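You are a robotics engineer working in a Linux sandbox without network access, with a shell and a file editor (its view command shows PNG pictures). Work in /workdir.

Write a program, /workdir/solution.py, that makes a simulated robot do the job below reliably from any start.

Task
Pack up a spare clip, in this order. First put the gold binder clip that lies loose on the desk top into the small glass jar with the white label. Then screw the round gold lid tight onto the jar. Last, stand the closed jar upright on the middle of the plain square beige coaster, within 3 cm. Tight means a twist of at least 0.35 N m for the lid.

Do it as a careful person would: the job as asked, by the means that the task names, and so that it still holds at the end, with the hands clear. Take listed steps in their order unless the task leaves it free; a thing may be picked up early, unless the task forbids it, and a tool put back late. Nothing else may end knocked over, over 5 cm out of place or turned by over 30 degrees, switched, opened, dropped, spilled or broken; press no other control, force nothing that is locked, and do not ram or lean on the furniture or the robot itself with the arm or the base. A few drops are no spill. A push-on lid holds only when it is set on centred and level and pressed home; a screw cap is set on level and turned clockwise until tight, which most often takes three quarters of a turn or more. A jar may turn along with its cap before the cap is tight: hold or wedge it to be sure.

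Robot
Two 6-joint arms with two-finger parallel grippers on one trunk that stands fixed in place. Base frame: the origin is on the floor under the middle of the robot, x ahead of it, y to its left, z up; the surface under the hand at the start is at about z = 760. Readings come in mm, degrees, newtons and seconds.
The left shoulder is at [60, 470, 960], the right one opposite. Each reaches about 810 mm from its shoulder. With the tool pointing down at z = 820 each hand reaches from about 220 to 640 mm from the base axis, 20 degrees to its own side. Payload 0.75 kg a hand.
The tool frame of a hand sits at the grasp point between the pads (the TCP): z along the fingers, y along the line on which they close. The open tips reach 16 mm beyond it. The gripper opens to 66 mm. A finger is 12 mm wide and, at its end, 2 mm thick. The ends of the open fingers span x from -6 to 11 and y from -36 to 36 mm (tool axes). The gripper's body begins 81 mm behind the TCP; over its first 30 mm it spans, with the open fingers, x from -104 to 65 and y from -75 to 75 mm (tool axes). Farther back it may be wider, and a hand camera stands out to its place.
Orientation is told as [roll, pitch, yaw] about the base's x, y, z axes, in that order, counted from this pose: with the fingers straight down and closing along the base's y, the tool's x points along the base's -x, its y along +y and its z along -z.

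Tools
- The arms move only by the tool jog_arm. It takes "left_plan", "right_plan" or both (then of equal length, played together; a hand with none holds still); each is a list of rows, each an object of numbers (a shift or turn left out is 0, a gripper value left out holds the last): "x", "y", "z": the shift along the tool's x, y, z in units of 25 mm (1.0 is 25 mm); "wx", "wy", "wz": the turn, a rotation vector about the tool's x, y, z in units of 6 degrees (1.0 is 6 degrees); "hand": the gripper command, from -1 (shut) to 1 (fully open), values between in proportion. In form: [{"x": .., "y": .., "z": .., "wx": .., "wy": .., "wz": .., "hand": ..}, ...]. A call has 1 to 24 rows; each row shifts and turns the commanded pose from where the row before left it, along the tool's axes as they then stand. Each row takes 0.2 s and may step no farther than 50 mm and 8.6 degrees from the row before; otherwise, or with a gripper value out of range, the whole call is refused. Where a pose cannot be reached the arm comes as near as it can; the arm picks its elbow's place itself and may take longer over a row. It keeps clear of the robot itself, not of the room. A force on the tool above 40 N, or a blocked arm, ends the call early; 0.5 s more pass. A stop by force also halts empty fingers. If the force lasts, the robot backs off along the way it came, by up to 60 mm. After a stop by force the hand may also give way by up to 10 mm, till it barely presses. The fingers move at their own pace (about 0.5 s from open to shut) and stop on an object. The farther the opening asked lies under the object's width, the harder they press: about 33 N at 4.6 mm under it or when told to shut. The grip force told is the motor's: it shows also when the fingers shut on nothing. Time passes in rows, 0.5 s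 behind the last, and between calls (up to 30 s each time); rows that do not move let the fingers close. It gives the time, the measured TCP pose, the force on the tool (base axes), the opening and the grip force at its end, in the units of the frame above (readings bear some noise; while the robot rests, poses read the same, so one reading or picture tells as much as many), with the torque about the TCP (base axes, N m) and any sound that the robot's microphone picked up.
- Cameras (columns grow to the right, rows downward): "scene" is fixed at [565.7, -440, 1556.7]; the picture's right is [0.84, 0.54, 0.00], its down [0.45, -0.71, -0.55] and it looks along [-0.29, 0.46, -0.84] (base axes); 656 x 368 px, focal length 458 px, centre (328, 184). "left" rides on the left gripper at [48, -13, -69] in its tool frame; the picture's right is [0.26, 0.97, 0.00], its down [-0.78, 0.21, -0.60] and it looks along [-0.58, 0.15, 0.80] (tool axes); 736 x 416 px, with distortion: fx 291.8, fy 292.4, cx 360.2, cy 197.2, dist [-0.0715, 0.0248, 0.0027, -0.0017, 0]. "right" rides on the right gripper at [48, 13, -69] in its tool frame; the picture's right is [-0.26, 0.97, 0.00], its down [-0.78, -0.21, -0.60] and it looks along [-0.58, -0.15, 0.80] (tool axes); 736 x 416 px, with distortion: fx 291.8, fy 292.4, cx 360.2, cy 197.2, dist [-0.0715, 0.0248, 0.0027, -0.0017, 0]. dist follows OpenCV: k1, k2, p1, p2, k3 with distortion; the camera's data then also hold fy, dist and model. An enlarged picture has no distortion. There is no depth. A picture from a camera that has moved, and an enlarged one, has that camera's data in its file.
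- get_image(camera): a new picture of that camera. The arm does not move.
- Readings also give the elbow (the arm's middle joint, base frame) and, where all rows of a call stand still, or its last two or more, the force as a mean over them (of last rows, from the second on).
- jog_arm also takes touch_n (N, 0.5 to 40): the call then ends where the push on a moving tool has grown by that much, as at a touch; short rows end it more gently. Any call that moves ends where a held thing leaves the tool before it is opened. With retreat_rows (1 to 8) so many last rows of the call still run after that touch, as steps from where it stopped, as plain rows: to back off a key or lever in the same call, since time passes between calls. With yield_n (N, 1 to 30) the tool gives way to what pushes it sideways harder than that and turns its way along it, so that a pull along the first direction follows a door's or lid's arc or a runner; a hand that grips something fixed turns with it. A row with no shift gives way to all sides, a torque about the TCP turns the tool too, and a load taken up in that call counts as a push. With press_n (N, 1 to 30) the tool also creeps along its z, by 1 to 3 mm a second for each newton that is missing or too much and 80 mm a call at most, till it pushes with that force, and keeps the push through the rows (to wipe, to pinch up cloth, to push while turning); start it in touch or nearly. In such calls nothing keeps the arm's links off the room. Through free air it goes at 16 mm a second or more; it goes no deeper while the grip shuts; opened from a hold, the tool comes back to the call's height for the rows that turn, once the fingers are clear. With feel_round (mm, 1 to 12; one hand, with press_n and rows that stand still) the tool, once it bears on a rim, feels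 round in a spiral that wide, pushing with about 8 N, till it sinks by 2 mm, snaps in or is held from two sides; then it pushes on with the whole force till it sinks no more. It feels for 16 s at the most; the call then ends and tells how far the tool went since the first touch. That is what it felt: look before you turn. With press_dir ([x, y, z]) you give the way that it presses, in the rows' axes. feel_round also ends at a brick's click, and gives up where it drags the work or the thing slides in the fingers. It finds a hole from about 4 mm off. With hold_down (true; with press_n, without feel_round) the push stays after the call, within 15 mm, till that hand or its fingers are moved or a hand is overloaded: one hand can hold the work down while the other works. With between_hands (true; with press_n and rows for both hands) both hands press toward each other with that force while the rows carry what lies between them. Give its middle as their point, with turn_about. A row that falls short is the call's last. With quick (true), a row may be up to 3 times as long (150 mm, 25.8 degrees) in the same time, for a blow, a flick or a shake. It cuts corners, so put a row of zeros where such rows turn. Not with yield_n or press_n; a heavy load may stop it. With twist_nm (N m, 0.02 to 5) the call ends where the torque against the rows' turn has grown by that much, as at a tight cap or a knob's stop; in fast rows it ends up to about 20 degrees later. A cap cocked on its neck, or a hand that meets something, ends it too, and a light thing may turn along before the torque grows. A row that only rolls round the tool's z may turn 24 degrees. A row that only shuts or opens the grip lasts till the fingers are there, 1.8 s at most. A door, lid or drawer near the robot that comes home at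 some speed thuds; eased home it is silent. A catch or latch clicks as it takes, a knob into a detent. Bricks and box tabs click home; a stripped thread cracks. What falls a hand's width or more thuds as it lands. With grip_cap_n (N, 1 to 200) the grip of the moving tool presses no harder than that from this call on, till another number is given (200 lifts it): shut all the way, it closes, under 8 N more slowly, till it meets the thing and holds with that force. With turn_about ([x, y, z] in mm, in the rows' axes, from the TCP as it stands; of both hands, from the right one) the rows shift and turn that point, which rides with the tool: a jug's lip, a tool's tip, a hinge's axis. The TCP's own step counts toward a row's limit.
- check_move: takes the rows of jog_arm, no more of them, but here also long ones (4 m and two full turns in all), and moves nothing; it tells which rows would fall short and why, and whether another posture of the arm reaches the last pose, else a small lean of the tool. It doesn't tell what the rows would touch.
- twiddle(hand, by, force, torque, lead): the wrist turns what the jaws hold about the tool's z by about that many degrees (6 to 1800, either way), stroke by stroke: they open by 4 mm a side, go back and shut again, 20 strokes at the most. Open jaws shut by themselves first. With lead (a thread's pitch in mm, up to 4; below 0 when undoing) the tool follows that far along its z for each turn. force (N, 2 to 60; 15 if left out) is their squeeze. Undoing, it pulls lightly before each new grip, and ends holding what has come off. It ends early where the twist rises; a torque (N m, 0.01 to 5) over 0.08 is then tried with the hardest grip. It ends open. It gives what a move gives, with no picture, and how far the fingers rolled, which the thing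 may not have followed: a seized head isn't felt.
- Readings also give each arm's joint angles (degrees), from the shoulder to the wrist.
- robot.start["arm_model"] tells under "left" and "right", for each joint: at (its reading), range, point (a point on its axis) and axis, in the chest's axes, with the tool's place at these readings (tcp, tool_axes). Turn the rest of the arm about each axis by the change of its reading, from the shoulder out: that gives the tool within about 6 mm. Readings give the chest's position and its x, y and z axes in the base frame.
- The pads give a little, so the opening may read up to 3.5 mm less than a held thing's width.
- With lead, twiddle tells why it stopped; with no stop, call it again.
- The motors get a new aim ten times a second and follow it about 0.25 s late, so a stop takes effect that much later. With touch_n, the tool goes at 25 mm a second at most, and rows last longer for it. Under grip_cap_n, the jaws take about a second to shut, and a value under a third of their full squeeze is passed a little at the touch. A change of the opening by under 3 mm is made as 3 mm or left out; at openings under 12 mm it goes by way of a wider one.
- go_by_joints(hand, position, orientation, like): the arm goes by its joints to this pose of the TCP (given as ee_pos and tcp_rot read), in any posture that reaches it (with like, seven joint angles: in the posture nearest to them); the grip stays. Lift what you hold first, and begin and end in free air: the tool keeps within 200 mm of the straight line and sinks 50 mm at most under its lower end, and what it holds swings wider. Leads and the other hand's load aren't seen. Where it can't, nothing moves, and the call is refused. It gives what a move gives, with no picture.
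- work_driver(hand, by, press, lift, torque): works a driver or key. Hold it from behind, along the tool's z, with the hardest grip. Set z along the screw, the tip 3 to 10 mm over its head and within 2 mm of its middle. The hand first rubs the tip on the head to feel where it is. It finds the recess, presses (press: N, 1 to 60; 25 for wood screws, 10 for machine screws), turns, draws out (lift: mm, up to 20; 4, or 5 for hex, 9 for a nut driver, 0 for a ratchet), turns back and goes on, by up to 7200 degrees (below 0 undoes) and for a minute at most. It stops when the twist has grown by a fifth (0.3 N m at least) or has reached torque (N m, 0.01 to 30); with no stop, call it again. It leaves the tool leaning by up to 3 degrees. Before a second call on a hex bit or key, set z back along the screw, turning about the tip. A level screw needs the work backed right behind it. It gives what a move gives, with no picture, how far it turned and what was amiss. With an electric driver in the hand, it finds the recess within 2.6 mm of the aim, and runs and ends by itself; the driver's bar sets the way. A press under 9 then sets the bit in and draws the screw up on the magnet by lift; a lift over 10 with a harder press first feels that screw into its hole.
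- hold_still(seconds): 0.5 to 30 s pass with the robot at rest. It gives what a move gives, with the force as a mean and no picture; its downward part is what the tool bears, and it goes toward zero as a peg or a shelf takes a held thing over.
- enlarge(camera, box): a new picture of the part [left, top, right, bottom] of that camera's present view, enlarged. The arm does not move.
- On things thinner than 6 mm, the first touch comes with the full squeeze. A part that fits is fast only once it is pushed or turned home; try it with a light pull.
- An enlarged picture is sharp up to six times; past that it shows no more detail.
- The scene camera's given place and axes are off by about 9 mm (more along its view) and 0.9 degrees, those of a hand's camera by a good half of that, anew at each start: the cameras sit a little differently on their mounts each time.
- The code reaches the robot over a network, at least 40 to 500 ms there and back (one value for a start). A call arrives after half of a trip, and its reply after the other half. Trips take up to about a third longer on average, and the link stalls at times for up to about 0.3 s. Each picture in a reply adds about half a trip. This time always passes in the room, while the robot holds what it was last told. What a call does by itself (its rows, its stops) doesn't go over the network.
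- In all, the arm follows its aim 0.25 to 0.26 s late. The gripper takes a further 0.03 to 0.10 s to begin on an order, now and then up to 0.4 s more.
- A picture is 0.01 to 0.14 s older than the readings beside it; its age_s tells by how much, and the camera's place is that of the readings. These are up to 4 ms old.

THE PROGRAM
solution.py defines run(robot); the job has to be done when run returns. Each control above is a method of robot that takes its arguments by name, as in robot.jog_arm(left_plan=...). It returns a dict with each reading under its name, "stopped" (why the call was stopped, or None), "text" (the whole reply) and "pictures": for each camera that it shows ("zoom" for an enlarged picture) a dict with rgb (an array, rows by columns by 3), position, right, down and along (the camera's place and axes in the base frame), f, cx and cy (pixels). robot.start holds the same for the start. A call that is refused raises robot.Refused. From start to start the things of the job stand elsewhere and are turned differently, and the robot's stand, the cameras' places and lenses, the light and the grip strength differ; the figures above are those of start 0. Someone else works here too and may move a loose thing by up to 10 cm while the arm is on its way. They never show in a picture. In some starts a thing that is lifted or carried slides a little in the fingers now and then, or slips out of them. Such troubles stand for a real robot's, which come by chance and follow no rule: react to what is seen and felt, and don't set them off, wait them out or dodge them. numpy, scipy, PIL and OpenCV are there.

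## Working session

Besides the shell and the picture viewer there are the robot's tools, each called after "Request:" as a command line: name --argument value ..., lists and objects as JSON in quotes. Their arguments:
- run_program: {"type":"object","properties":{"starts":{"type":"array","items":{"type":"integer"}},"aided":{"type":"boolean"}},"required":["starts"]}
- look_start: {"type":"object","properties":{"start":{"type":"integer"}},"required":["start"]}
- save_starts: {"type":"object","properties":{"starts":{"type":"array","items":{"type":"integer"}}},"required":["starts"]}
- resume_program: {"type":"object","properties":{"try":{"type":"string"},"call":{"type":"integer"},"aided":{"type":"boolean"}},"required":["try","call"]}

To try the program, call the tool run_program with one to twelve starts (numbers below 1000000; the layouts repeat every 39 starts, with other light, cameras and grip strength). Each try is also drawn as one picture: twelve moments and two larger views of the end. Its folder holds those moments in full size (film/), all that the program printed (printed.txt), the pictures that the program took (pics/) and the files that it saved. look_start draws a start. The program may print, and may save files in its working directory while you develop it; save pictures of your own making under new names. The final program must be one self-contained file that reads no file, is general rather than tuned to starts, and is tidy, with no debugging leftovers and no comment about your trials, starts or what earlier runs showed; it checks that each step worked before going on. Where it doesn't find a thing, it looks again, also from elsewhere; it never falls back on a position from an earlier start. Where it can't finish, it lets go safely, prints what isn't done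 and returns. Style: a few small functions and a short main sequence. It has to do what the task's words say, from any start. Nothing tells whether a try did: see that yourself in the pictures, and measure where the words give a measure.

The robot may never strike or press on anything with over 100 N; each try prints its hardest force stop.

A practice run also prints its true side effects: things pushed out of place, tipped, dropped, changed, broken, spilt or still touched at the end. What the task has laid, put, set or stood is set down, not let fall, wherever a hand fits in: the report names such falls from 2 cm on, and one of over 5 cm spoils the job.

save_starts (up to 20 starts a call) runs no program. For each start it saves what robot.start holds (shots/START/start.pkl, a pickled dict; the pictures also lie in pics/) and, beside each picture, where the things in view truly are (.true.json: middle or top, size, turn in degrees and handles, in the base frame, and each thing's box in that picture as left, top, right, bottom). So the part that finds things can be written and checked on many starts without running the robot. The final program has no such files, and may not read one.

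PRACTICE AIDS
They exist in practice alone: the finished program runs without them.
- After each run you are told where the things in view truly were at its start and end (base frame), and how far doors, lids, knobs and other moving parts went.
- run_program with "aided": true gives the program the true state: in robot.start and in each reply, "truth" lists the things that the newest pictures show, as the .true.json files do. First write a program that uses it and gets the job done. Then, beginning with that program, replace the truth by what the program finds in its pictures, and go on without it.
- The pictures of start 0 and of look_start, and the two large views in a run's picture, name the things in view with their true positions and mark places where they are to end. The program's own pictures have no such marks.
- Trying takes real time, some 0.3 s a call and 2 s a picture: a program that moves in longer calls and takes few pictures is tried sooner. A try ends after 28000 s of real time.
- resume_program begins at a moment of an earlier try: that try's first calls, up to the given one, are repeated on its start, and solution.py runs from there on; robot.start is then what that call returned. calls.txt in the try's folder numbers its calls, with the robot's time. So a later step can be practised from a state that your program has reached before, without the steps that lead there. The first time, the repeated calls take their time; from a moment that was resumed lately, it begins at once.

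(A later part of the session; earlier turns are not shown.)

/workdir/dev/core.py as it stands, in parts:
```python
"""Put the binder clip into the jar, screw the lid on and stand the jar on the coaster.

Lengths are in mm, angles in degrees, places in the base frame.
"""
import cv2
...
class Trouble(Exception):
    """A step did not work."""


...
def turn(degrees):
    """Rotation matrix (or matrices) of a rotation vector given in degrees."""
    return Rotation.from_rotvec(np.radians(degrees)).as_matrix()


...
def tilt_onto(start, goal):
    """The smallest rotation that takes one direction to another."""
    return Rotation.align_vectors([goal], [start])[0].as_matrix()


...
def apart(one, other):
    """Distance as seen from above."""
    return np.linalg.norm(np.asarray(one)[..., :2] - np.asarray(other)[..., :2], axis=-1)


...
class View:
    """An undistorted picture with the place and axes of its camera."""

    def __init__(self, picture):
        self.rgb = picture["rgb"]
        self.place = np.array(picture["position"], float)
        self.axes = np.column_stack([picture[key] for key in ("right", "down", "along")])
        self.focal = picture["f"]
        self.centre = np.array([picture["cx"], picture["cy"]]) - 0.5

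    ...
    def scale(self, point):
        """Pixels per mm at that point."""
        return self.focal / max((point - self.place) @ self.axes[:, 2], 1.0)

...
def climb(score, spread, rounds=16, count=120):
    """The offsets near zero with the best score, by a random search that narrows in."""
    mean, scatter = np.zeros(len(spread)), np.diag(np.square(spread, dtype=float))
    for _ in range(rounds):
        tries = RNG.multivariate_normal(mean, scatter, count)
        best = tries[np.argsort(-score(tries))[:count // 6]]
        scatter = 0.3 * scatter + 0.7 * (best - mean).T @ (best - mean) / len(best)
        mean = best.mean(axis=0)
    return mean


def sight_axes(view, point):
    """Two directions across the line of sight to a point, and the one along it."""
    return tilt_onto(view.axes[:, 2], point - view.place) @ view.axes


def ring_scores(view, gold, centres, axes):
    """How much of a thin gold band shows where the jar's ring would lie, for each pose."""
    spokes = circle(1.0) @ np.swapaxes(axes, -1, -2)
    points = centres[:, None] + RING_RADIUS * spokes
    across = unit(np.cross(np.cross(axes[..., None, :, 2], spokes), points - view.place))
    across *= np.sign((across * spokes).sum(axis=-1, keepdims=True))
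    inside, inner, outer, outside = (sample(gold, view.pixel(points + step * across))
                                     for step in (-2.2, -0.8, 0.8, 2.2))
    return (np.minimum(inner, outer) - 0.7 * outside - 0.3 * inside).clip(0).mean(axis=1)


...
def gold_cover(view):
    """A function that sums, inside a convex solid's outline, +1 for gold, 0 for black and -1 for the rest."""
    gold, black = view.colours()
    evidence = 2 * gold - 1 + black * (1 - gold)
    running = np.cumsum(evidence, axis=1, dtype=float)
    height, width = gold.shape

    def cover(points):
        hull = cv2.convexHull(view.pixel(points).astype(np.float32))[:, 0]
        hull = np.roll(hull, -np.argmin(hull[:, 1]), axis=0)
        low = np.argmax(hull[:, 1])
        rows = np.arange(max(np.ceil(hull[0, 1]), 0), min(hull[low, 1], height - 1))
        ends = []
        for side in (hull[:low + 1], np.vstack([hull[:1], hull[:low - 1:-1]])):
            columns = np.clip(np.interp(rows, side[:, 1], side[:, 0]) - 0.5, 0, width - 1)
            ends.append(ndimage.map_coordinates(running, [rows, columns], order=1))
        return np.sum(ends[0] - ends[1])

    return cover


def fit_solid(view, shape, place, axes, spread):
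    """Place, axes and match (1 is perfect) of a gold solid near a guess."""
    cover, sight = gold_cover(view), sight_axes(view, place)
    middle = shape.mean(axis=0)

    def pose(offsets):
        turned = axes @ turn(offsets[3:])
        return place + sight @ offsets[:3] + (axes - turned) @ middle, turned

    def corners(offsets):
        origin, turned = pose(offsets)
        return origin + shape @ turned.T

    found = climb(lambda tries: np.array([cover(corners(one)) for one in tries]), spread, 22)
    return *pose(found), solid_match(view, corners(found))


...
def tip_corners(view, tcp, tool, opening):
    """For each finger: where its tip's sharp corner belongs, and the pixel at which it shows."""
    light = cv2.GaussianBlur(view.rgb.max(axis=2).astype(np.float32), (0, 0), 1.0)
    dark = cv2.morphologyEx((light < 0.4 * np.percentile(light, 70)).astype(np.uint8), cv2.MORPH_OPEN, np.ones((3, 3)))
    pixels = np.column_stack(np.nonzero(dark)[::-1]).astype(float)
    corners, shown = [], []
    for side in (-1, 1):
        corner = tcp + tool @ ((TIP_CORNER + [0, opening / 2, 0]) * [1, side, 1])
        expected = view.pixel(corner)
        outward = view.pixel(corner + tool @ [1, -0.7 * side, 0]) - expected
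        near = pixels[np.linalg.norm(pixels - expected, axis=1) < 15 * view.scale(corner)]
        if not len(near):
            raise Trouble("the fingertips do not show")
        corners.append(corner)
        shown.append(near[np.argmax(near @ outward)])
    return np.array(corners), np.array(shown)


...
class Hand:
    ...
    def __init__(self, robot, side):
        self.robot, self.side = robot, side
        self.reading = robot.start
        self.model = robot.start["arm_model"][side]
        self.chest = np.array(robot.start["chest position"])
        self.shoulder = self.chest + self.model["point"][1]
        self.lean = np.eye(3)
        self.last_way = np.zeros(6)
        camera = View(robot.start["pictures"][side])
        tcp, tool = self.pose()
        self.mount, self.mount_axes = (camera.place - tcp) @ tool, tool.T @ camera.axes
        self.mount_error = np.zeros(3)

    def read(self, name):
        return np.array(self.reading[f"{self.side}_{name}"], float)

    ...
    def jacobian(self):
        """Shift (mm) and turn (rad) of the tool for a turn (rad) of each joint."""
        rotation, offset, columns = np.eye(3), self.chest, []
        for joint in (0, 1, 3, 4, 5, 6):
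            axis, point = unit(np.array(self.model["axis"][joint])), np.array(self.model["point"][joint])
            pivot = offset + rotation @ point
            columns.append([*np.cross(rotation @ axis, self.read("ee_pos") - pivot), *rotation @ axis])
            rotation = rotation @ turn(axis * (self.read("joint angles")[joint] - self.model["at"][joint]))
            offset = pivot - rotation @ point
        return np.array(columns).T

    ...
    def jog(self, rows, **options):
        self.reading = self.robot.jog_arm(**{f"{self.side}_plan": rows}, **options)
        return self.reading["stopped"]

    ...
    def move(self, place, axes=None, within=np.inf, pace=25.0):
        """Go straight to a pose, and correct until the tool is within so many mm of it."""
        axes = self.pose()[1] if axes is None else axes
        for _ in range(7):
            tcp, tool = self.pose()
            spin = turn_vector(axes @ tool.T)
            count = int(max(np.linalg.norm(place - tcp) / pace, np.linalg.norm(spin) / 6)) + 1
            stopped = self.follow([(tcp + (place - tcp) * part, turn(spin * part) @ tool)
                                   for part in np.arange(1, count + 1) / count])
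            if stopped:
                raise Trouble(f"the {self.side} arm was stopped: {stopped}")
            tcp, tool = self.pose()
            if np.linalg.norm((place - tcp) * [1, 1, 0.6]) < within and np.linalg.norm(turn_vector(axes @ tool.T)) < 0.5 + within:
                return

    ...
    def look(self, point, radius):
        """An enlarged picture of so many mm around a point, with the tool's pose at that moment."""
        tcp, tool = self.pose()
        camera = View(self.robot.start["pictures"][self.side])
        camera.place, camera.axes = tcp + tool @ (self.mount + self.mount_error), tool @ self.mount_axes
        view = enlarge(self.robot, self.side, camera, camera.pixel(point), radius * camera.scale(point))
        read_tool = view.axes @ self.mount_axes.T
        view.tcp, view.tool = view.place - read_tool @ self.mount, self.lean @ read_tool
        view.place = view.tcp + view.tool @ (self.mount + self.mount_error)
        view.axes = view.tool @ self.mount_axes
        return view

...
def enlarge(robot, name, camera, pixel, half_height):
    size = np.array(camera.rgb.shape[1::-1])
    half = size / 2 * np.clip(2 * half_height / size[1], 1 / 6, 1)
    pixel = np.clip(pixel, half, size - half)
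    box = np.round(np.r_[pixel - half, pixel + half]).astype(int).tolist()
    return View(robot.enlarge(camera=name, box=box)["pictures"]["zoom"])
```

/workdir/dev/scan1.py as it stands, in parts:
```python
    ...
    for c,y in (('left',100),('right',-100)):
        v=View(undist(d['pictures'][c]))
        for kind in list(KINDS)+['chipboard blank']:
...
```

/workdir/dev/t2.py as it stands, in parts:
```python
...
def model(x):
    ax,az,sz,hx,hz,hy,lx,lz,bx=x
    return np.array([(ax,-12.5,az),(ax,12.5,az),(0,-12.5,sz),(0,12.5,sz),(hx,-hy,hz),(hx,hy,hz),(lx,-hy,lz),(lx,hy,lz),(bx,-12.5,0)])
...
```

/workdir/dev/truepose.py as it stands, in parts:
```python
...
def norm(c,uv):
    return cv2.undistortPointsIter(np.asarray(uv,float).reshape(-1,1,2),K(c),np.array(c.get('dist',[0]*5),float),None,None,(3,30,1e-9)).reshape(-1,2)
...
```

```bash
cd /workdir; cat > dev/main.py <<'EOF'
"""Put the binder clip into the jar, screw the lid on and stand the jar on the coaster.

Lengths are in mm, angles in degrees, places in the base frame.
"""
from collections import namedtuple

import cv2
import numpy as np
from scipy import ndimage
from scipy.optimize import least_squares
from scipy.spatial.transform import Rotation

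DESK, DESK_FRONT, DESK_BACK = 760.0, 215.0, 660.0
WORK_SPOT = np.array([350.0, 40.0, DESK])
TRAVEL_HEIGHT = 920.0
UP = np.array([0.0, 0.0, 1.0])
TOOL_DOWN = np.diag([-1.0, 1.0, -1.0])

# The things. Heights on the jar are counted from its gold ring, which lies at the foot of its neck.
RING_HEIGHT, RING_RADIUS, RIM, JAR_WIDTH = 73.5, 21.9, 14.5, 56.0
LID_HEIGHT, LID_RADIUS, LID_SEAT = 14.7, 23.4, 4.0
CLIP_WIDTH = 25.0
COASTER_SIDE, COASTER_HEIGHT = 90.0, 4.0
TWIST_WANTED, TWIST_ENOUGH = 0.52, 0.42

# The arms; points are in tool axes.
FULL_OPENING = 66.0
PINCH = np.array([2.0, 0.0, 16.0])
TIP_CORNER = np.array([9.3, 0.0, 16.0])
WRIST = np.array([0.0, 0.0, -200.0])
WRIST_REACH = 580.0
HALF_PLAY = np.radians([0.1, 1.05, 0.35, 0.1, 0.1, 0.1])

RNG = np.random.default_rng(0)


class Trouble(Exception):
    """A step did not work."""


def require(condition, otherwise):
    if not condition:
        raise Trouble(otherwise)


# ---------------------------------------------------------------- geometry

def unit(vector):
    return vector / np.linalg.norm(vector, axis=-1, keepdims=True)


def turn(degrees):
    """Rotation matrix (or matrices) of a rotation vector given in degrees."""
    return Rotation.from_rotvec(np.radians(degrees)).as_matrix()


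def turn_vector(matrix):
    return np.degrees(Rotation.from_matrix(matrix).as_rotvec())


def tilt_onto(start, goal):
    """The smallest rotation that takes one direction to another."""
    return Rotation.align_vectors([goal], [start])[0].as_matrix()


def heading(vector):
    return np.degrees(np.arctan2(vector[1], vector[0]))


def level(yaw):
    return turn(UP * yaw)[:, 0]


def fingers_down(yaw):
    return turn(UP * yaw) @ TOOL_DOWN


def apart(one, other):
    """Distance as seen from above."""
    return np.linalg.norm(one[..., :2] - other[..., :2], axis=-1)


def at_height(place, z):
    return np.array([place[0], place[1], z], float)


def circle(radius, z=0.0, count=48):
    phi = np.linspace(0, 2 * np.pi, count, endpoint=False)
    return np.column_stack([radius * np.cos(phi), radius * np.sin(phi), np.full(count, z)])


def prism(profile, width):
    return np.array([[x, side * width / 2, z] for x, z in profile for side in (-1, 1)])


LID_SHAPE = np.vstack([circle(LID_RADIUS), circle(LID_RADIUS, LID_HEIGHT - 1), circle(LID_RADIUS - 1, LID_HEIGHT)])
# The clip's body is a wedge; its origin lies on the desk under the wedge, and its wire handles point along x.
CLIP_SHAPE = prism([(-8, 7.2), (-8, 8.8), (6, 15.6), (6, 0.4)], CLIP_WIDTH)
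HANDLES_SHAPE = prism([(9, 0), (9, 16), (22, 16), (22, 0)], 14)


# ---------------------------------------------------------------- pictures

def ramp(values, low, high):
    return np.clip((values - low) / (high - low), 0, 1).astype(np.float32)


def blur(image, sigma):
    return cv2.GaussianBlur(image.astype(np.float32), (0, 0), sigma)


class View:
    """An undistorted picture with the place and axes of its camera."""

    def __init__(self, picture):
        self.rgb = picture["rgb"]
        self.place = np.array(picture["position"], float)
        self.axes = np.column_stack([picture[key] for key in ("right", "down", "along")])
        self.focal = picture["f"]
        self.centre = np.array([picture["cx"], picture["cy"]]) - 0.5

    def pixel(self, points):
        local = (points - self.place) @ self.axes
        return self.centre + self.focal * local[..., :2] / np.maximum(local[..., 2:], 1.0)

    def scale(self, point):
        """Pixels per mm at that point."""
        return self.focal / max((point - self.place) @ self.axes[:, 2], 1.0)

    def sight_axes(self, point):
        """Two directions across the line of sight to a point, and the one along it."""
        return tilt_onto(self.axes[:, 2], point - self.place) @ self.axes

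    def outline(self, points, margin=0.0):
        """Mask of a convex solid, widened by so many mm."""
        mask = np.zeros(self.rgb.shape[:2], np.uint8)
        corners = np.clip(self.pixel(points) * 16, -1e5, 1e5).astype(np.int32)
        cv2.fillConvexPoly(mask, cv2.convexHull(corners), 1, shift=4)
        return cv2.distanceTransform(1 - mask, cv2.DIST_L2, 3) <= margin * self.scale(points[0])

    def flattened(self, image, corner, size, yaw=0.0):
        """An image of this view laid onto a level square, at one pixel a mm; its columns run along the yaw."""
        lens = np.array([[self.focal, 0, self.centre[0]], [0, self.focal, self.centre[1]], [0, 0, 1]])
        warp = lens @ self.axes.T @ np.column_stack([level(yaw), level(yaw + 90), corner - self.place])
        return cv2.warpPerspective(image, warp, (size, size), flags=cv2.INTER_LINEAR | cv2.WARP_INVERSE_MAP,
                                   borderMode=cv2.BORDER_REPLICATE)

    def light(self):
        return np.log(blur(self.rgb.mean(axis=2), 0.8) + 5)

    def colours(self, faint=0.25, full=0.55):
        """Two maps from 0 to 1: gold (warmer than the desk but not red, or mirroring a lamp) and black (the robot)."""
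        rgb = blur(self.rgb, 0.8)
        (red, green, blue), light = np.moveaxis(rgb, 2, 0), rgb.mean(axis=2)
        lit = light > 0.5 * np.percentile(light, 80)
        usual = np.median(light[lit])
        warmth = np.log((red + 0.05 * usual) / (blue + 0.05 * usual))
        yellowish = ramp((green - blue) / np.maximum(red - blue, 1), 0.15, 0.28)
        coloured = ramp(warmth - np.median(warmth[lit]), faint, full) * yellowish
        glinting = ramp(light / usual, 1.35, 1.55) * ramp(red, 205, 225)
        return np.maximum(coloured, glinting), ramp(rgb.max(axis=2) / usual, 0.3, 0.18)


# ---------------------------------------------------------------- finding things roughly

def band(inner, outer):
    radius = np.hypot(*np.mgrid[-40:41, -40:41])
    inside = (inner <= radius) & (radius <= outer)
    return inside / inside.sum()


def gold_pattern(kernel, faint, full):
    """A scorer for gold that is spread round a point like the kernel."""
    def scores(view, middle, radius):
        corner = middle - [radius, radius, 0]
        plan = view.flattened(view.colours(faint, full)[0], corner, 2 * radius)
        yield cv2.filter2D(plan, -1, kernel), corner, 0.0
    return scores


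def square_pattern(bare):
    """A scorer for a light square of the coaster's size: plain and whole if bare, else with one side hidden."""
    def scores(view, middle, radius):
        light = view.light()
        for yaw in range(0, 90, 4):
            corner = middle - radius * (level(yaw) + level(yaw + 90))
            plan, sides, marks = view.flattened(light, corner, 2 * radius, yaw), [], 0
            for axis in (0, 1):
                step = np.roll(plan, -2, axis) - np.roll(plan, 2, axis)
                edge = ndimage.uniform_filter1d(np.clip(step / 0.08, -1, 1), 75, 1 - axis)
                for way in (1, -1):
                    near = ndimage.maximum_filter1d(way * edge, 9, axis) + 0.3 * way * edge
                    sides.append(np.roll(near / 1.3, way * int(COASTER_SIDE / 2), axis))
                marks += cv2.blur(ramp(np.abs(step), 0.06, 0.2), (66, 66))
            sides = np.sort(sides, axis=0)
            yield (sides[0] - 6 * marks if bare else 0.2 * sides[0] + 0.8 * sides[1]), corner, yaw
    return scores


Thing = namedtuple("Thing", "name height pattern least")
CLIP = Thing("clip", 8.0, gold_pattern(band(0, 7) - 2.5 * band(20, 26), 0.4, 1.1), 0.5)
LID = Thing("lid", 11.0, gold_pattern(band(0, 19) - 2 * band(34, 40), 0.9, 1.7), 0.5)
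OPEN_JAR = Thing("jar", RING_HEIGHT, gold_pattern(band(20, 24) - 0.7 * (band(26, 29) + band(14, 17)), 0.15, 0.7), 0.3)
CLOSED_JAR = LID._replace(name="closed jar", height=RING_HEIGHT + LID_SEAT + LID.height)
COASTER = Thing("coaster", COASTER_HEIGHT, square_pattern(bare=True), 0.45)
COVERED_COASTER = COASTER._replace(pattern=square_pattern(bare=False))


def scan(view, thing, around, radius):
    """Score and place of the best match for a thing within so many mm of a point."""
    found = [(0.0, around)]
    for scores, corner, yaw in thing.pattern(view, at_height(around, DESK + thing.height), radius + 50, ):
        peaks = (scores == cv2.dilate(scores, np.ones((25, 25)))) & (scores > 0.1)
        for row, column in np.argwhere(peaks):
            place = corner + column * level(yaw) + row * level(yaw + 90)
            pixel = view.pixel(place)
            in_view = np.all(pixel > 8) and np.all(pixel < np.array(view.rgb.shape[1::-1]) - 8)
            if in_view and DESK_FRONT - 20 < place[0] < DESK_BACK and apart(place, around) < radius:
                found.append((float(scores[row, column]), place))
    return max(found, key=lambda match: match[0])


# ---------------------------------------------------------------- measuring things closely

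def climb(score, spread, rounds, count):
    """The offsets near zero with the best score, by a random search that narrows in."""
    mean, scatter = np.zeros(len(spread)), np.diag(np.square(spread, dtype=float))
    for _ in range(rounds):
        tries = RNG.multivariate_normal(mean, scatter, count)
        best = tries[np.argsort(-score(tries))[:count // 6]]
        scatter = 0.3 * scatter + 0.7 * (best - mean).T @ (best - mean) / len(best)
        mean = best.mean(axis=0)
    return mean


def ring_scores(view, gold, centres, axes):
    """How much of a thin gold band shows where the jar's ring would lie, for each pose."""
    spokes = circle(1.0) @ np.swapaxes(axes, -1, -2)
    points = centres[:, None] + RING_RADIUS * spokes
    across = unit(np.cross(np.cross(axes[..., None, :, 2], spokes), points - view.place))
    across *= np.sign((across * spokes).sum(axis=-1, keepdims=True))
    pixels = (np.moveaxis(view.pixel(points + step * across), -1, 0)[::-1] for step in (-2.2, -0.8, 0.8, 2.2))
    inside, inner, outer, outside = (ndimage.map_coordinates(gold, at, order=1) for at in pixels)
    return (np.minimum(inner, outer) - 0.7 * outside - 0.3 * inside).clip(0).mean(axis=1)


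def fit_ring(view, guess, reach, tilt, hidden=None):
    """Centre, axis and score of the jar's ring within so many mm of a guess, leaning by about the tilt at most."""
    gold = view.colours(full=1.0)[0]
    if hidden is not None:
        gold[view.outline(hidden, 1)] = 0
    sight, scale = view.sight_axes(guess), view.scale(guess)
    steps = np.arange(-reach, reach + 0.1, 1.2)
    depths = np.linspace(-1, 1, 5) * min(reach, 14)
    grid = guess + np.stack(np.meshgrid(steps, steps, depths), -1).reshape(-1, 3) @ sight.T
    centre = grid[np.argmax(ring_scores(view, blur(gold, 0.6 * scale), grid, np.eye(3)))]
    sharp = blur(gold, 0.35 * scale)

    def pose(offsets):
        return centre + offsets[:, :3] @ sight.T, turn(offsets[:, 3:])

    found = climb(lambda tries: ring_scores(view, sharp, *pose(tries)), [1, 1, min(reach / 3, 4), tilt, tilt, 0], 24, 300)
    centres, axes = pose(found[None])
    return centres[0], axes[0][:, 2], ring_scores(view, gold, centres, axes)[0]


def gold_cover(view):
    """A function that sums, inside a convex solid's outline, +1 for gold, 0 for black and -1 for the rest."""
    gold, black = view.colours()
    running = np.cumsum(2 * gold - 1 + black * (1 - gold), axis=1, dtype=float)
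    height, width = gold.shape

    def cover(points):
        hull = cv2.convexHull(view.pixel(points).astype(np.float32))[:, 0]
        hull = np.roll(hull, -np.argmin(hull[:, 1]), axis=0)
        low = np.argmax(hull[:, 1])
        rows = np.arange(max(np.ceil(hull[0, 1]), 0), min(hull[low, 1], height - 1))
        ends = []
        for side in (hull[:low + 1], np.vstack([hull[:1], hull[:low - 1:-1]])):
            columns = np.clip(np.interp(rows, side[:, 1], side[:, 0]) - 0.5, 0, width - 1)
            ends.append(ndimage.map_coordinates(running, [rows, columns], order=1))
        return np.sum(ends[0] - ends[1])

    return cover


def fit_solid(view, shape, place, axes, spread):
    """Place, axes and match (1 is perfect) of a gold solid near a guess.

    The spread tells how far off the guess may be: across and along the line of sight, and about the solid's axes.
    """
    cover, sight, middle = gold_cover(view), view.sight_axes(place), shape.mean(axis=0)

    def pose(offsets):
        turned = axes @ turn(offsets[3:])
        return place + sight @ offsets[:3] + (axes - turned) @ middle, turned

    def corners(offsets):
        origin, turned = pose(offsets)
        return origin + shape @ turned.T

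    found = climb(lambda tries: np.array([cover(corners(one)) for one in tries]), spread, 20, 96)
    gold, black = view.colours()
    inside = view.outline(corners(found))
    around = view.outline(corners(found), 3) & ~inside
    share = gold[inside].sum() / max(np.maximum(1 - black, gold)[inside].sum(), 0.5 * inside.sum(), 1)
    return *pose(found), share - gold[around].sum() / max(around.sum(), 1)


def fit_clip(view, guess):
    """Place, axes and match of the clip lying near a guess; its wire handles tell which way it points."""
    light = view.light()
    wires = np.abs(light - blur(light, 1.5 * view.scale(guess))) > 0.12

    def merit(fit):
        place, axes, match = fit
        handles = view.outline(place + HANDLES_SHAPE @ axes.T) & ~view.outline(place + CLIP_SHAPE @ axes.T, 2)
        return match + wires[handles].sum() / max(handles.sum(), 1)

    return max((fit_solid(view, CLIP_SHAPE, guess, turn(UP * yaw), [5, 5, 4, 0, 0, 25]) for yaw in range(0, 360, 60)),
               key=merit)


def tip_corners(view, opening):
    """For each finger: where its tip's sharp corner belongs, and the pixel at which it shows."""
    light = blur(view.rgb.max(axis=2), 1.0)
    dark = ndimage.binary_opening(light < 0.4 * np.percentile(light, 70), np.ones((3, 3)))
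    pixels = np.argwhere(dark)[:, ::-1]
    corners, shown = [], []
    for side in (-1, 1):
        corner = view.tcp + view.tool @ (TIP_CORNER + [0, side * opening / 2, 0])
        expected = view.pixel(corner)
        outward = view.pixel(corner + view.tool @ [1, -0.7 * side, 0]) - expected
        near = pixels[np.linalg.norm(pixels - expected, axis=1) < 15 * view.scale(corner)]
        require(len(near), "the fingertips do not show")
        corners.append(corner)
        shown.append(near[np.argmax(near @ outward)])
    return np.array(corners), np.array(shown)


# ---------------------------------------------------------------- hands

class Hand:
    """One arm with its camera.

    Its readings tell shifts well, but the tool leans by some degrees, which `lean` makes up for.
    Its joints stick until their aim is some way ahead; `play` keeps track of how far ahead each aim is.
    """

    def __init__(self, robot, side):
        self.robot, self.side, self.reading = robot, side, robot.start
        self.model = robot.start["arm_model"][side]
        self.chest = np.array(robot.start["chest position"])
        self.shoulder = self.chest + self.model["point"][1]
        self.rest = np.array([260.0, np.sign(self.shoulder[1]) * 340, 980.0])
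        self.lean, self.play = np.eye(3), np.zeros(6)
        self.taken_from = None
        self.camera = View(robot.start["pictures"][side])
        tcp, tool = self.pose()
        self.mount, self.mount_axes = (self.camera.place - tcp) @ tool, tool.T @ self.camera.axes
        self.mount_error = np.zeros(3)

    def read(self, name):
        return np.array(self.reading[f"{self.side}_{name}"], float)

    def pose(self):
        tool = Rotation.from_euler("xyz", self.read("tcp_rot"), degrees=True).as_matrix() @ TOOL_DOWN
        return self.read("ee_pos"), self.lean @ tool

    def jacobian(self):
        """Shift (mm) and turn (rad) of the tool for a turn (rad) of each joint that moves."""
        rotation, offset, columns = np.eye(3), self.chest, []
        for joint in (0, 1, 3, 4, 5, 6):
            axis, point = unit(np.array(self.model["axis"][joint])), np.array(self.model["point"][joint])
            pivot = offset + rotation @ point
            columns.append([*np.cross(rotation @ axis, self.read("ee_pos") - pivot), *rotation @ axis])
            rotation = rotation @ turn(axis * (self.read("joint angles")[joint] - self.model["at"][joint]))
            offset = pivot - rotation @ point
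        return np.array(columns).T

    def joint_turns(self, place, axes):
        """About how far (rad) each joint has to turn to reach a pose."""
        tcp, tool = self.pose()
        weights = np.repeat([1.0, 200.0], 3)
        change = np.r_[place - tcp, np.radians(turn_vector(axes @ tool.T))]
        return np.linalg.lstsq(self.jacobian() * weights[:, None], change * weights, 0.01)[0]

    def jog(self, rows, **options):
        """Run rows; tells why they were stopped, if they were."""
        self.reading = self.robot.jog_arm(**{f"{self.side}_plan": rows}, **options)
        if self.reading["stopped"]:
            self.play = np.zeros(6)
        return self.reading["stopped"]

    def stride(self, place, axes, pace):
        """One straight pass to a pose, with the joints' play taken up at its start."""
        tcp, tool = start, start_axes = self.pose()
        spin, turns = turn_vector(axes @ tool.T), self.joint_turns(place, axes)
        play = np.where(np.abs(turns) > np.radians(0.12), np.sign(turns) * HALF_PLAY, self.play)
        extra = self.jacobian() @ (play - self.play)
        count, rows = int(max(np.linalg.norm(place - tcp) / pace, np.linalg.norm(spin) / 5.5)) + 1, []
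        for part in np.arange(1, count + 1) / count:
            point = start + (place - start) * part + extra[:3]
            frame = turn(np.degrees(extra[3:])) @ turn(spin * part) @ start_axes
            step = np.r_[(point - tcp) @ self.lean.T @ tool / 25, turn_vector(tool.T @ frame) / 6]
            rows.append(dict(zip(("x", "y", "z", "wx", "wy", "wz"), step.tolist())))
            tcp, tool = point, frame
        for first in range(0, count, 23):
            stopped = self.jog(rows[first:first + 23] + [{}])
            require(not stopped, f"the {self.side} arm was stopped: {stopped}")
        self.play = np.clip(play + self.joint_turns(place, axes), -HALF_PLAY, HALF_PLAY)

    def move(self, place, axes=None, within=15.0, pace=25.0):
        """Go straight to a pose, and correct until the tool is within so many mm of it."""
        axes = self.pose()[1] if axes is None else axes
        for _ in range(6):
            self.stride(place, axes, pace)
            tcp, tool = self.pose()
            miss = max(np.linalg.norm((place - tcp) * [1, 1, 0.6]), np.linalg.norm(turn_vector(axes @ tool.T)) - 0.5)
            if miss < within:
                return
        require(miss < within + 4, f"the {self.side} arm cannot reach {place.round()}")

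    def travel(self, place, axes, within=15.0, height=TRAVEL_HEIGHT):
        """Go to a pose, keeping above a height on the way."""
        tcp = self.pose()[0]
        if tcp[2] < height - 15:
            self.move(at_height(tcp, height))
        if place[2] < height - 15:
            self.move(at_height(place, height), axes)
        self.move(place, axes, within)

    def park(self):
        if np.linalg.norm(self.pose()[0] - self.rest) > 30:
            self.travel(self.rest, TOOL_DOWN, within=25)

    def grip(self, opening):
        self.jog([{"hand": 2 * opening / FULL_OPENING - 1}])
        return self.read("width")

    def outward(self, place):
        return heading(place - self.shoulder)

    def reaching(self, axes, places, offset=PINCH):
        """These tool axes, leaning outward as far as it takes to bring a point of the tool to each of the places."""
        across = np.cross(level(self.outward(np.mean(places, axis=0))), UP)
        for tilt in range(46):
            leaning = turn(across * tilt) @ axes
            if np.linalg.norm(places + leaning @ (WRIST - offset) - self.shoulder, axis=-1).max() < WRIST_REACH:
                break
        return leaning

    def face(self, point, offset, within=15.0):
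        """Travel until a point lies at that offset in the tool's axes, with the fingers about down."""
        axes = self.reaching(fingers_down(self.outward(point)), [point], np.array(offset))
        self.travel(point - axes @ offset, axes, within)

    def look(self, point, radius):
        """An enlarged picture of so many mm around a point, with the tool's pose at that moment."""
        tcp, tool = self.pose()
        self.camera.place, self.camera.axes = tcp + tool @ (self.mount + self.mount_error), tool @ self.mount_axes
        size = np.array(self.camera.rgb.shape[1::-1])
        half = size / 2 * np.clip(2 * radius * self.camera.scale(point) / size[1], 1 / 6, 1)
        middle = np.clip(self.camera.pixel(point), half, size - half)
        box = np.round(np.r_[middle - half, middle + half]).astype(int).tolist()
        view = View(self.robot.enlarge(camera=self.side, box=box)["pictures"]["zoom"])
        read_tool = view.axes @ self.mount_axes.T
        view.tcp, view.tool = view.place - read_tool @ self.mount, self.lean @ read_tool
        view.place, view.axes = view.tcp + view.tool @ (self.mount + self.mount_error), view.tool @ self.mount_axes
        return view

    def calibrate(self):
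        """Find where the camera sits on the hand, from the fingertips; only they stay dark over changing ground."""
        self.grip(FULL_OPENING)
        brightest = 0
        for x, y in ((300, 200), (360, 170), (330, 130)):
            self.travel(np.array([x, np.sign(self.shoulder[1]) * y, TRAVEL_HEIGHT]), TOOL_DOWN)
            tcp, tool = self.pose()
            view = self.look(tcp + tool @ PINCH, 34)
            view.rgb = brightest = np.maximum(brightest, view.rgb)
        corners, shown = tip_corners(view, self.read("width"))
        fit = least_squares(lambda error: (view.pixel(corners - view.tool @ error) - shown).ravel(), np.zeros(3))
        self.mount_error = self.mount_error + fit.x

    def take(self, point, axes, widths):
        """Move the open fingers in until they would pinch at the point, shut them and check the width held."""
        place = point - axes @ PINCH
        self.move(place - 14 * axes[:, 2], axes, within=2, pace=12)
        self.move(place, axes, within=2, pace=7)
        require(widths[0] < self.grip(0) < widths[1], f"the {self.side} hand missed its grip")
        self.taken_from = self.pose()

    def release(self):
        """Open the fingers and draw them clear."""
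        self.taken_from = None
        self.grip(FULL_OPENING)
        tcp, tool = self.pose()
        if tcp[2] < TRAVEL_HEIGHT - 40:
            self.move(tcp - 55 * tool[:, 2], pace=15)

    def put_back(self):
        """Set down what the hand still carries where it was taken, and let go."""
        if self.taken_from is not None and self.read("width") > 5:
            place, axes = self.taken_from
            self.travel(place, axes, within=3, height=max(self.pose()[0][2], place[2] + 25))
        self.release()


class Desk:
    """The two hands, and for each thing the places where it may be, likeliest first."""

    def __init__(self, robot):
        self.hands = self.left, self.right = Hand(robot, "left"), Hand(robot, "right")
        self.leads = {thing: [] for thing in (CLIP, LID, OPEN_JAR, CLOSED_JAR, COASTER)}
        self.jar = OPEN_JAR

    def nearest(self, place):
        return min(self.hands, key=lambda hand: apart(place, hand.shoulder))

    def make_way_for(self, hand):
        (self.right if hand is self.left else self.left).park()

    def survey(self, x):
        """Look over the desk from three places at this distance from the robot."""
        views = []
        for hand, y in ((self.right, -170), (self.left, -10), (self.left, 150)):
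            self.make_way_for(hand)
            hand.face(np.array([x, y, DESK]), [0, 0, 240], within=25)
            tcp, tool = hand.pose()
            for ahead in (60, 240):
                middle = tcp + tool @ [-ahead, 0, 240]
                views.append((hand.look(middle, 130), middle))
        for thing in self.leads:
            matches = sorted((scan(view, thing, middle, 240) for view, middle in views), key=lambda match: -match[0])
            self.leads[thing] = [place for score, place in matches[:4] if score > 0.7 * thing.least]

    def locate(self, thing, hand=None):
        """The place of a thing, as seen just now by a hand above it."""
        for lookout in (None, 240, 380, 300):
            if lookout:
                self.survey(lookout)
            while self.leads[thing]:
                lead = self.leads[thing].pop(0)
                looker = hand or self.nearest(lead)
                self.make_way_for(looker)
                looker.face(lead, [-45, 0, 190 - thing.height / 2])
                score, place = scan(looker.look(lead, 100), thing, lead, 150)
                if score > thing.least:
                    self.leads[thing] = [place]
                    return place
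        raise Trouble(f"the {thing.name} is not to be seen")

    def place(self, thing):
        return self.leads[thing][0] if len(self.leads[thing]) == 1 else self.locate(thing)


# ---------------------------------------------------------------- close looks

def measure_ring(hand, guess, reach, least):
    """The centre of the jar's ring, seen from where the hand is. The ring is level, so it tells the tool's lean."""
    view = hand.look(guess, RING_RADIUS + 8 + reach)
    centre, axis, score = fit_ring(view, guess, reach, tilt=4)
    require(score > least and axis[2] > 0.97, "the jar is not where it was")
    righting = tilt_onto(axis, UP)
    hand.lean = righting @ hand.lean
    return view.tcp + righting @ (centre - view.tcp)


def sight_ring(hand, ring, axes):
    """The centre of the jar's ring, from two looks from above with these tool axes."""
    hand.travel(ring - axes @ [-30, 0, 80], axes, within=8)
    ring = measure_ring(hand, ring, 24, 0.55)
    hand.move(ring - axes @ [-20, 0, 52], axes, within=3)
    return measure_ring(hand, ring, 8, 0.55)


def sight_lid(hand, foot, axes, distances):
    """The middle of the lid's lower edge, from looks with these tool axes at these distances."""
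    for distance in distances:
        hand.travel(foot - axes @ [2, 0, distance], axes, within=distance / 14, height=0)
        spread = distance / 12
        foot, _, match = fit_solid(hand.look(foot, 30 + 2 * spread), LID_SHAPE, foot, np.eye(3), [spread] * 3 + [0] * 3)
        require(match > 0.7, "the lid is not where it was")
    return foot


def sight_held(hand, shape, place, axes, spread):
    """Place and axes, in the tool's frame, of a gold solid in the fingers, given where it should be."""
    tcp, tool = hand.pose()
    view = hand.look(tcp + tool @ place, np.abs(shape).max() + 12)
    place, axes, match = fit_solid(view, shape, view.tcp + view.tool @ place, view.tool @ axes, spread)
    require(match > 0.6, "what the hand took is not in its fingers as it should be")
    return (place - view.tcp) @ view.tool, view.tool.T @ axes


def bring_over_jar(hand, ring, shape, place, axes, aim):
    """Bring a held solid to just over the jar's mouth, with its point `aim` in the middle.

    Takes and gives the solid's place and axes in the tool's frame; also gives the ring's centre.
    """
    tool = hand.pose()[1]

    def goal(gap):
        lowest = ((place + shape @ axes.T) @ tool.T)[:, 2].min()
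        return at_height(ring - tool @ (place + axes @ aim), ring[2] + RIM + gap - lowest)

    hand.travel(goal(24), tool, within=3, height=goal(30)[2])
    for gap in (9, 2):
        place, axes = sight_held(hand, shape, place, axes, [2, 2, 1, 0, 0, 0])
        view = hand.look(ring, 36)
        ring, _, score = fit_ring(view, ring, 6, 0, hidden=view.tcp + (place + shape @ axes.T) @ view.tool.T)
        require(score > 0.15, "the jar is not where it was")
        hand.move(goal(gap), tool, within=1.3, pace=10)
    return place, ring


def clip_shows_in_jar(hand, ring):
    """Look straight down into the jar: a gold patch of the clip's size has to show on its bottom."""
    base = fingers_down(hand.outward(ring) + np.sign(hand.shoulder[1]) * 90) @ turn([0, 17, 0])
    eye = ring + 115 * UP
    axes = hand.reaching(base, [eye], hand.mount)
    hand.travel(eye - axes @ (hand.mount + hand.mount_error), axes, within=4)
    view = hand.look(ring, 40)
    ring, _, score = fit_ring(view, ring, 16, 3)
    area = view.colours()[0][view.outline(ring + circle(RING_RADIUS - 4))].sum() / view.scale(ring - 62 * UP) ** 2
    return score > 0.4 and 100 < area < 750


# ---------------------------------------------------------------- the steps

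def carry_jar(desk, hand, goal):
    """Take the jar by its top and stand it, carried low, with its foot at the goal."""
    top = desk.locate(desk.jar, hand)
    end = goal + UP * desk.jar.height
    axes = hand.reaching(fingers_down(hand.outward((top + end) / 2)), [top + 45 * UP, end + 45 * UP])
    if desk.jar is OPEN_JAR:
        point = sight_ring(hand, top, axes) + 4 * UP
    else:
        hand.travel(top - axes @ [0, 0, 80], axes)
        point = sight_lid(hand, top - LID.height * UP, axes, (85, 48)) + 2 * UP
    hand.take(point, axes, (38, 50))
    tcp, tool = hand.pose()
    end_tcp = tcp + at_height(goal - point, goal[2] - DESK)
    hand.move(tcp + 26 * UP, within=5, pace=10)
    hand.move(end_tcp + 24 * UP, tool, within=4, pace=15)
    hand.move(end_tcp + 6 * UP, tool, within=2, pace=8)
    hand.stride(end_tcp - 4 * UP, tool, pace=4)
    desk.leads[desk.jar] = [end]
    hand.release()


def make_room(desk, reaches, neighbours):
    """See to it that the jar stands within these reaches of the hands and these distances away from other things."""
    others = [(desk.place(thing), room) for thing, room in neighbours.items()]
    jar = desk.place(desk.jar)
    carrier = desk.nearest(jar)

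    def margin(spots):
        return np.min([reach - apart(spots, hand.shoulder) for hand, reach in reaches.items()]
                      + [apart(spots, place) - room for place, room in others], axis=0)

    if margin(jar) < 0 or jar[0] < DESK_FRONT + 40:
        spots = np.mgrid[280:480:5, -200:200:5, DESK:DESK + 1].reshape(3, -1).T
        merit = np.minimum(np.minimum(margin(spots), 660 - apart(spots, carrier.shoulder)), 20)
        carry_jar(desk, carrier, spots[np.argmax(merit - 0.02 * apart(spots, WORK_SPOT))])


def pick_clip(hand, guess, ring):
    """Take the clip by the two ends of its body; gives its place and axes in the tool's frame."""
    def grasp_axes():
        yaw = (heading(axes[:, 0]) - hand.outward(place) / 2 + 90) % 180 - 90 + hand.outward(place) / 2
        return hand.reaching(fingers_down(yaw), [place, ring + 50 * UP])

    place = at_height(guess, ring[2] - RING_HEIGHT)
    hand.face(place, [-10, 0, 135], within=8)
    place, axes, match = fit_clip(hand.look(place, 40), place)
    require(match > 0.55, "the clip is not where it was")
    hand.grip(44)
    hand.travel(place - grasp_axes() @ [2, 0, 135], grasp_axes())
    for distance in (75, 42):
        hand.move(place - grasp_axes() @ [2, 0, distance], grasp_axes(), within=3)
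        place, axes, match = fit_solid(hand.look(place, 32), CLIP_SHAPE, place, axes, [distance / 14] * 2 + [3, 0, 0, 5])
        require(match > 0.6, "the clip is not where it was")
    tool = grasp_axes()
    hand.take(place + axes @ [2, 0, 4 + 14 * abs(tool[2, 1])] - 2 * tool[:, 0], tool, (CLIP_WIDTH - 4, CLIP_WIDTH + 3))
    tcp, tool = hand.pose()
    hand.move(tcp + 20 * UP, pace=10)
    return sight_held(hand, CLIP_SHAPE, (place - tcp) @ tool, tool.T @ axes, [2, 2, 1, 2, 2, 3])


def put_clip_in_jar(desk):
    hand = desk.nearest(desk.place(CLIP))
    make_room(desk, {hand: 610}, {CLIP: 100, LID: 70, COASTER: 95})
    ring = desk.locate(OPEN_JAR, hand)
    ring = sight_ring(hand, ring, hand.reaching(fingers_down(hand.outward(ring)), [ring + 50 * UP]))
    place, axes = pick_clip(hand, desk.locate(CLIP, hand), ring)
    _, ring = bring_over_jar(hand, ring, CLIP_SHAPE, place, axes, aim=np.array([4.0, 0.0, 8.0]))
    hand.taken_from = None
    hand.grip(CLIP_WIDTH + 11)
    hand.move(hand.pose()[0] + 40 * UP)
    hand.grip(FULL_OPENING)
    require(clip_shows_in_jar(hand, ring), "the clip does not show in the jar")


def hold_jar(hand, ring):
    """Grip the jar's body from the side, which leaves its top free for the other hand."""
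    yaw = hand.outward(ring)
    ahead = level(yaw)
    axes = turn(np.cross(ahead, UP) * 70) @ fingers_down(yaw)
    hand.move(at_height(ring - 90 * ahead, TRAVEL_HEIGHT), fingers_down(yaw))
    hand.move(ring - 90 * ahead + 60 * UP, axes, within=5)
    for back, down, reach in ((85, 5, 24), (52, 22, 12), (36, 26, 7)):
        hand.move(ring - back * ahead - down * UP, axes, within=2.5, pace=15)
        ring = measure_ring(hand, ring, reach, 0.25)
    hand.move(ring - 29 * UP - axes @ [2, 0, 8], axes, within=2, pace=8)
    require(abs(hand.grip(0) - JAR_WIDTH) < 4, "the hand missed the jar")


def seat_lid(desk, ring, lid):
    """Take the lid off the desk and set it over the jar's neck; gives the middle of its lower edge."""
    hand = desk.left
    axes = hand.reaching(fingers_down(hand.outward(lid)), [lid, ring + 50 * UP])
    ring = sight_ring(hand, ring, axes)
    foot = lid - LID.height * UP
    hand.travel(foot - axes @ [2, 0, 135], axes)
    foot = sight_lid(hand, foot, axes, (135, 75, 42))
    hand.take(foot + 4 * UP, axes, (2 * LID_RADIUS - 3, 2 * LID_RADIUS + 2))
    tcp, tool = hand.pose()
    place, ring = bring_over_jar(hand, ring, LID_SHAPE, (foot - tcp) @ tool, tool.T, aim=np.zeros(3))
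    for _ in range(3):
        start = hand.pose()[0]
        hand.jog([{}] * 8, press_n=5, feel_round=6, press_dir=(-UP @ hand.pose()[1]).tolist())
        tcp, tool = hand.pose()
        foot = tcp + tool @ place
        require(hand.read("width") > LID_RADIUS, "the lid slipped out of the fingers")
        if foot[2] - ring[2] < RIM - 4:
            hand.taken_from, desk.jar = None, CLOSED_JAR
            desk.leads[CLOSED_JAR] = [foot + LID.height * UP]
            return foot
        hand.move(start + 3 * UP, within=1.5, pace=8)
    raise Trouble("the lid does not go over the neck")


def twist(hand):
    """The clockwise torque of the wrist, as a mean at rest."""
    hand.jog([{}] * 4)
    return -hand.read("torque") @ hand.lean.T @ hand.pose()[1][:, 2]


def screw_lid(hand, foot, yaw):
    """Turn the lid clockwise, stroke by stroke from this yaw, until it holds the wanted twist."""
    hand.grip(FULL_OPENING)
    axes = hand.reaching(fingers_down(yaw), [foot + 10 * UP])
    hand.move(hand.pose()[0] + 25 * UP, pace=12)
    foot = sight_lid(hand, foot, axes, (45,))
    hand.take(foot + 2 * UP, axes, (2 * LID_RADIUS - 3, 2 * LID_RADIUS + 2))
    hand.taken_from = None
    idle = []
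    for _ in range(7):
        if hand.jog([{"wz": 1}] * 18, twist_nm=0.3):
            break
        idle.append(twist(hand))
        hand.grip(60)
        hand.jog([{"wz": -3}] * 6)
        require(abs(hand.grip(0) - 2 * LID_RADIUS) < 3, "the fingers lost the lid")
    else:
        raise Trouble("the lid turns without getting tight")
    friction, best = np.median(idle) if idle else 0.15, 0.0
    for _ in range(16):
        hand.jog([{"wz": 0.25}])
        best = max(best, twist(hand) - friction)
        if best > TWIST_WANTED:
            break
    require(best > TWIST_ENOUGH, f"the lid took a twist of only {best:.2f} N m")


def close_jar(desk):
    left, right = desk.hands
    make_room(desk, {left: 562, right: 660}, {LID: 105, COASTER: 95})
    lid = desk.locate(LID, left)
    ring = desk.locate(OPEN_JAR, right)
    ring = sight_ring(right, ring, right.reaching(fingers_down(right.outward(ring)), [ring + 50 * UP]))
    upright_lean = right.lean
    try:
        hold_jar(right, ring)
        foot = seat_lid(desk, ring, lid)
        screw_lid(left, foot, right.outward(ring) - 50)
        left.release()
        left.park()
        right.release()
    finally:
        right.lean = upright_lean


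def stand_jar_on_coaster(desk):
    coaster = desk.place(COASTER)
    hand = desk.nearest(coaster)
    make_room(desk, {hand: 680}, {})
    carry_jar(desk, hand, desk.locate(COASTER, hand))
    top = desk.locate(CLOSED_JAR, hand)
    view = hand.look(top - 50 * UP, 110)
    foot, _, match = fit_solid(view, LID_SHAPE, top - LID.height * UP, np.eye(3), [4, 4, 6, 0, 0, 0])
    score, coaster = scan(view, COVERED_COASTER, foot, 60)
    require(match > 0.7 and foot[2] > DESK + 55, "the jar does not stand upright")
    require(score > COASTER.least and apart(foot, coaster) < 15, "the jar is not on the coaster's middle")


def prepare(desk):
    for hand in desk.hands:
        hand.calibrate()


def attempt(desk, step, refused):
    """Try a step a few times, letting go safely after each failure; tells whether it worked."""
    for _ in range(5):
        try:
            step(desk)
            return True
        except (Trouble, refused) as trouble:
            print(f"Retreating: {trouble}")
            clear_hands(desk, refused)
    return False


def clear_hands(desk, refused):
    for hand in desk.hands:
        for action in (hand.put_back, hand.release, hand.park):
            try:
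                action()
            except (Trouble, refused) as trouble:
                print(f"While retreating: {trouble}")


def run(robot):
    desk = Desk(robot)
    steps = [prepare, put_clip_in_jar, close_jar, stand_jar_on_coaster]
    while steps and attempt(desk, steps[0], robot.Refused):
        steps.pop(0)
    clear_hands(desk, robot.Refused)
    print("Not done: " + ", ".join(step.__name__.replace("_", " ") for step in steps) if steps else "Done.")
EOF
cat > dev/harness.py <<'EOF'
"""Runs dev/main.py with logging."""
import sys, time, pickle, functools, traceback, numpy as np
sys.path.insert(0,'/workdir/dev')
import main as M
np.set_printoptions(suppress=True,linewidth=250,precision=1)
F=None; depth=0; N=[0]; TR={}; PIC=[0]
def fmt(x):
    if isinstance(x,M.Thing): return x.name
    if isinstance(x,M.Hand): return x.side[0].upper()
    if isinstance(x,M.View): return f'v{getattr(x,"n","")}'
    if isinstance(x,M.Desk): return ''
    if isinstance(x,np.ndarray):
        if x.shape==(3,3): return 'R'+str(M.turn_vector(x if x[2,2]>0.5 else x@M.TOOL_DOWN))
        if x.shape==(3,) and abs(np.linalg.norm(x)-1)<1e-3: return 'n'+str(np.degrees(x[:2]))
        return str(x) if x.size<7 else '..'
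    if isinstance(x,(float,np.floating)): return f'{x:.2f}'
    if isinstance(x,(tuple,list)): return '('+' '.join(map(fmt,x))+')'
    if isinstance(x,dict): return '{'+' '.join(f'{fmt(a)}:{fmt(b)}' for a,b in x.items())+'}'
    return str(x)
def note(*a): print(' '*depth+' '.join(map(fmt,a)),file=F,flush=True)
def wrap(owner,name,enter=False,args=True):
    f=getattr(owner,name)
    @functools.wraps(f)
    def g(*a,**k):
        global depth
        if enter: note('>',name,*a); depth+=1
        try: r=f(*a,**k)
        except M.Trouble as t:
            if not getattr(t,'told',0): note('!!! TROUBLE',name,t); t.told=1
            raise
        finally:
            if enter: depth-=1
        if not enter: note(name,*([x for x in a if isinstance(x,(M.View,M.Thing,M.Hand))] if args else []),'->',r)
        elif r is not None: note('<',name,r)
        if name=='calibrate': note('mount',a[0].mount_error)
        if name=='survey':
            for t,l in a[0].leads.items(): note('leads',t,l)
        if name=='measure_ring': note('lean',a[0].lean)
        return r
    setattr(owner,name,g)
class Proxy:
    def __init__(s,robot): s._r=robot; s.start=robot.start; s.Refused=robot.Refused
    def __getattr__(s,name):
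        def call(**k):
            r=getattr(s._r,name)(**k); N[0]+=1
            if 'time' in r:
                h='left' if 'left_plan' in k or k.get('hand')=='left' else 'right'; rows=k.get(h+'_plan',[])
                o={a:b for a,b in k.items() if not a.endswith('plan')}
                if rows and 'hand' in rows[0]: o['hand']=rows[0]['hand']
                extra=[l[:150] for l in r['text'].split('\n') if not l.startswith(('left','right','chest','time','stopped:'))]
                note(f'#{N[0]}',r['time'],h[0],len(rows),o or '',*[np.array(r[h+x]) for x in('_ee_pos','_tcp_rot','_contact_force')],str(r[h+'_torque']),'w',str(r[h+'_width']),str(r[h+'_finger_force']),*extra)
            for t in r.get('truth') or []:
                if t['name'] in('binder clip','clip jar','lid','chipboard blank'):
                    v=(t['centre'],t['yaw'],t['tilt'])
                    if TR.get(t['name'])!=v: TR[t['name']]=v; note('TRUE',t['name'],str([int(x) for x in v[0]]),int(v[1]),v[2])
            return r
        return call
def install():
    look=M.Hand.look
    def look2(s,*a):
        v=look(s,*a); v.n=N[0]
        import cv2, os; os.makedirs('v',exist_ok=True); cv2.imwrite(f'v/{v.n:03d}.png',v.rgb[...,::-1]); pickle.dump({k:x for k,x in v.__dict__.items() if k!='rgb'}|{'args':a},open(f'v/{v.n:03d}.pkl','wb'))
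        return v
    M.Hand.look=look2
    for n in 'scan fit_ring fit_solid fit_clip twist'.split(): wrap(M,n)
    skip='run attempt require unit turn turn_vector tilt_onto heading level fingers_down apart at_height circle prism ramp blur band gold_pattern square_pattern climb ring_scores gold_cover tip_corners scan fit_ring fit_solid fit_clip twist namedtuple least_squares'.split()
    for n,f in list(vars(M).items()):
        if type(f).__name__=='function' and n not in skip and f.__module__=='main': wrap(M,n,True)
    for n in 'calibrate take release put_back'.split(): wrap(M.Hand,n,True)
    for n in 'survey locate'.split(): wrap(M.Desk,n,True)
def run(robot):
    global F
    F=open('trace.txt','w'); install(); t=time.time()
    import shutil; shutil.copy('/workdir/dev/main.py','main_copy.py')
    try: M.run(Proxy(robot))
    except Exception: note(traceback.format_exc()); raise
    note('real',time.time()-t)
EOF
cat > solution.py <<'EOF'
import sys; sys.path.insert(0,'/workdir/dev')
from harness import run
EOF
python -c "
import sys; sys.path.insert(0,'dev'); import main"
```

```text
(no output)
```

Request:
run_program --starts '[23]' --aided true

```text
start 23: the program ran to its end; ended at 350 s after 257 calls; force stops 0; side effects: none; picture: runs/013_start23/film.png
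truly, at the start (base frame, mm): binder clip middle [335.0, 112.0, 768.0], turned -149.0 degrees; bead jar top [390.0, 32.0, 764.0], turned -60.0 degrees; clip jar middle [390.0, 32.0, 804.0], turned -60.0 degrees; chipboard blank middle [408.0, -199.0, 762.0], turned 25.0 degrees; washi tape roll middle [550.0, -220.0, 767.0], turned -90.0 degrees; lid middle [470.0, 140.0, 767.0], turned -90.0 degrees; chipboard divider middle [615.0, -104.0, 761.0], turned -92.0 degrees; rubber stamp middle [540.0, 260.0, 792.0], turned -90.0 degrees; chipboard divider middle [615.0, 6.0, 761.0], turned -90.0 degrees; ink pad lid middle [540.0, 360.0, 776.0], turned -90.0 degrees; ink pad middle [540.0, 360.0, 768.0], turned -90.0 degrees; chipboard divider middle [615.0, 116.0, 761.0], turned -88.0 degrees; artificial succulent middle [695.0, -403.0, 827.0], turned -90.0 degrees
truly, at the end (base frame, mm): binder clip middle [315.0, 66.0, 851.0], turned -135.0 degrees; bead jar top [318.0, 64.0, 764.0], turned -60.0 degrees; clip jar middle [318.0, 64.0, 804.0], turned -60.0 degrees; chipboard blank middle [408.0, -199.0, 762.0], turned 25.0 degrees; ink pad lid middle [540.0, 360.0, 776.0], turned -90.0 degrees; ink pad middle [540.0, 360.0, 768.0], turned -90.0 degrees; rubber stamp middle [540.0, 260.0, 792.0], turned -90.0 degrees; lid middle [470.0, 140.0, 767.0], turned -90.0 degrees; ink pad lid middle [540.0, 470.0, 776.0], turned -90.0 degrees; washi tape roll middle [550.0, -220.0, 767.0], turned -90.0 degrees; paint brush middle [280.0, 700.0, 764.0], turned -90.0 degrees; sponge middle [495.0, 645.0, 776.0]
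truly, parts that move: stapler arm turns from 0 (shut) to 9 (open) degrees: -0 at the start, -0 to -0 on the way, -0 at the end
Retreating: the jar is not where it was
Retreating: the clip does not show in the jar
Retreating: the clip is not where it was
Retreating: the left hand missed its grip
Retreating: the right hand missed its grip
Not done: put clip in jar, close jar, stand jar on coaster
```

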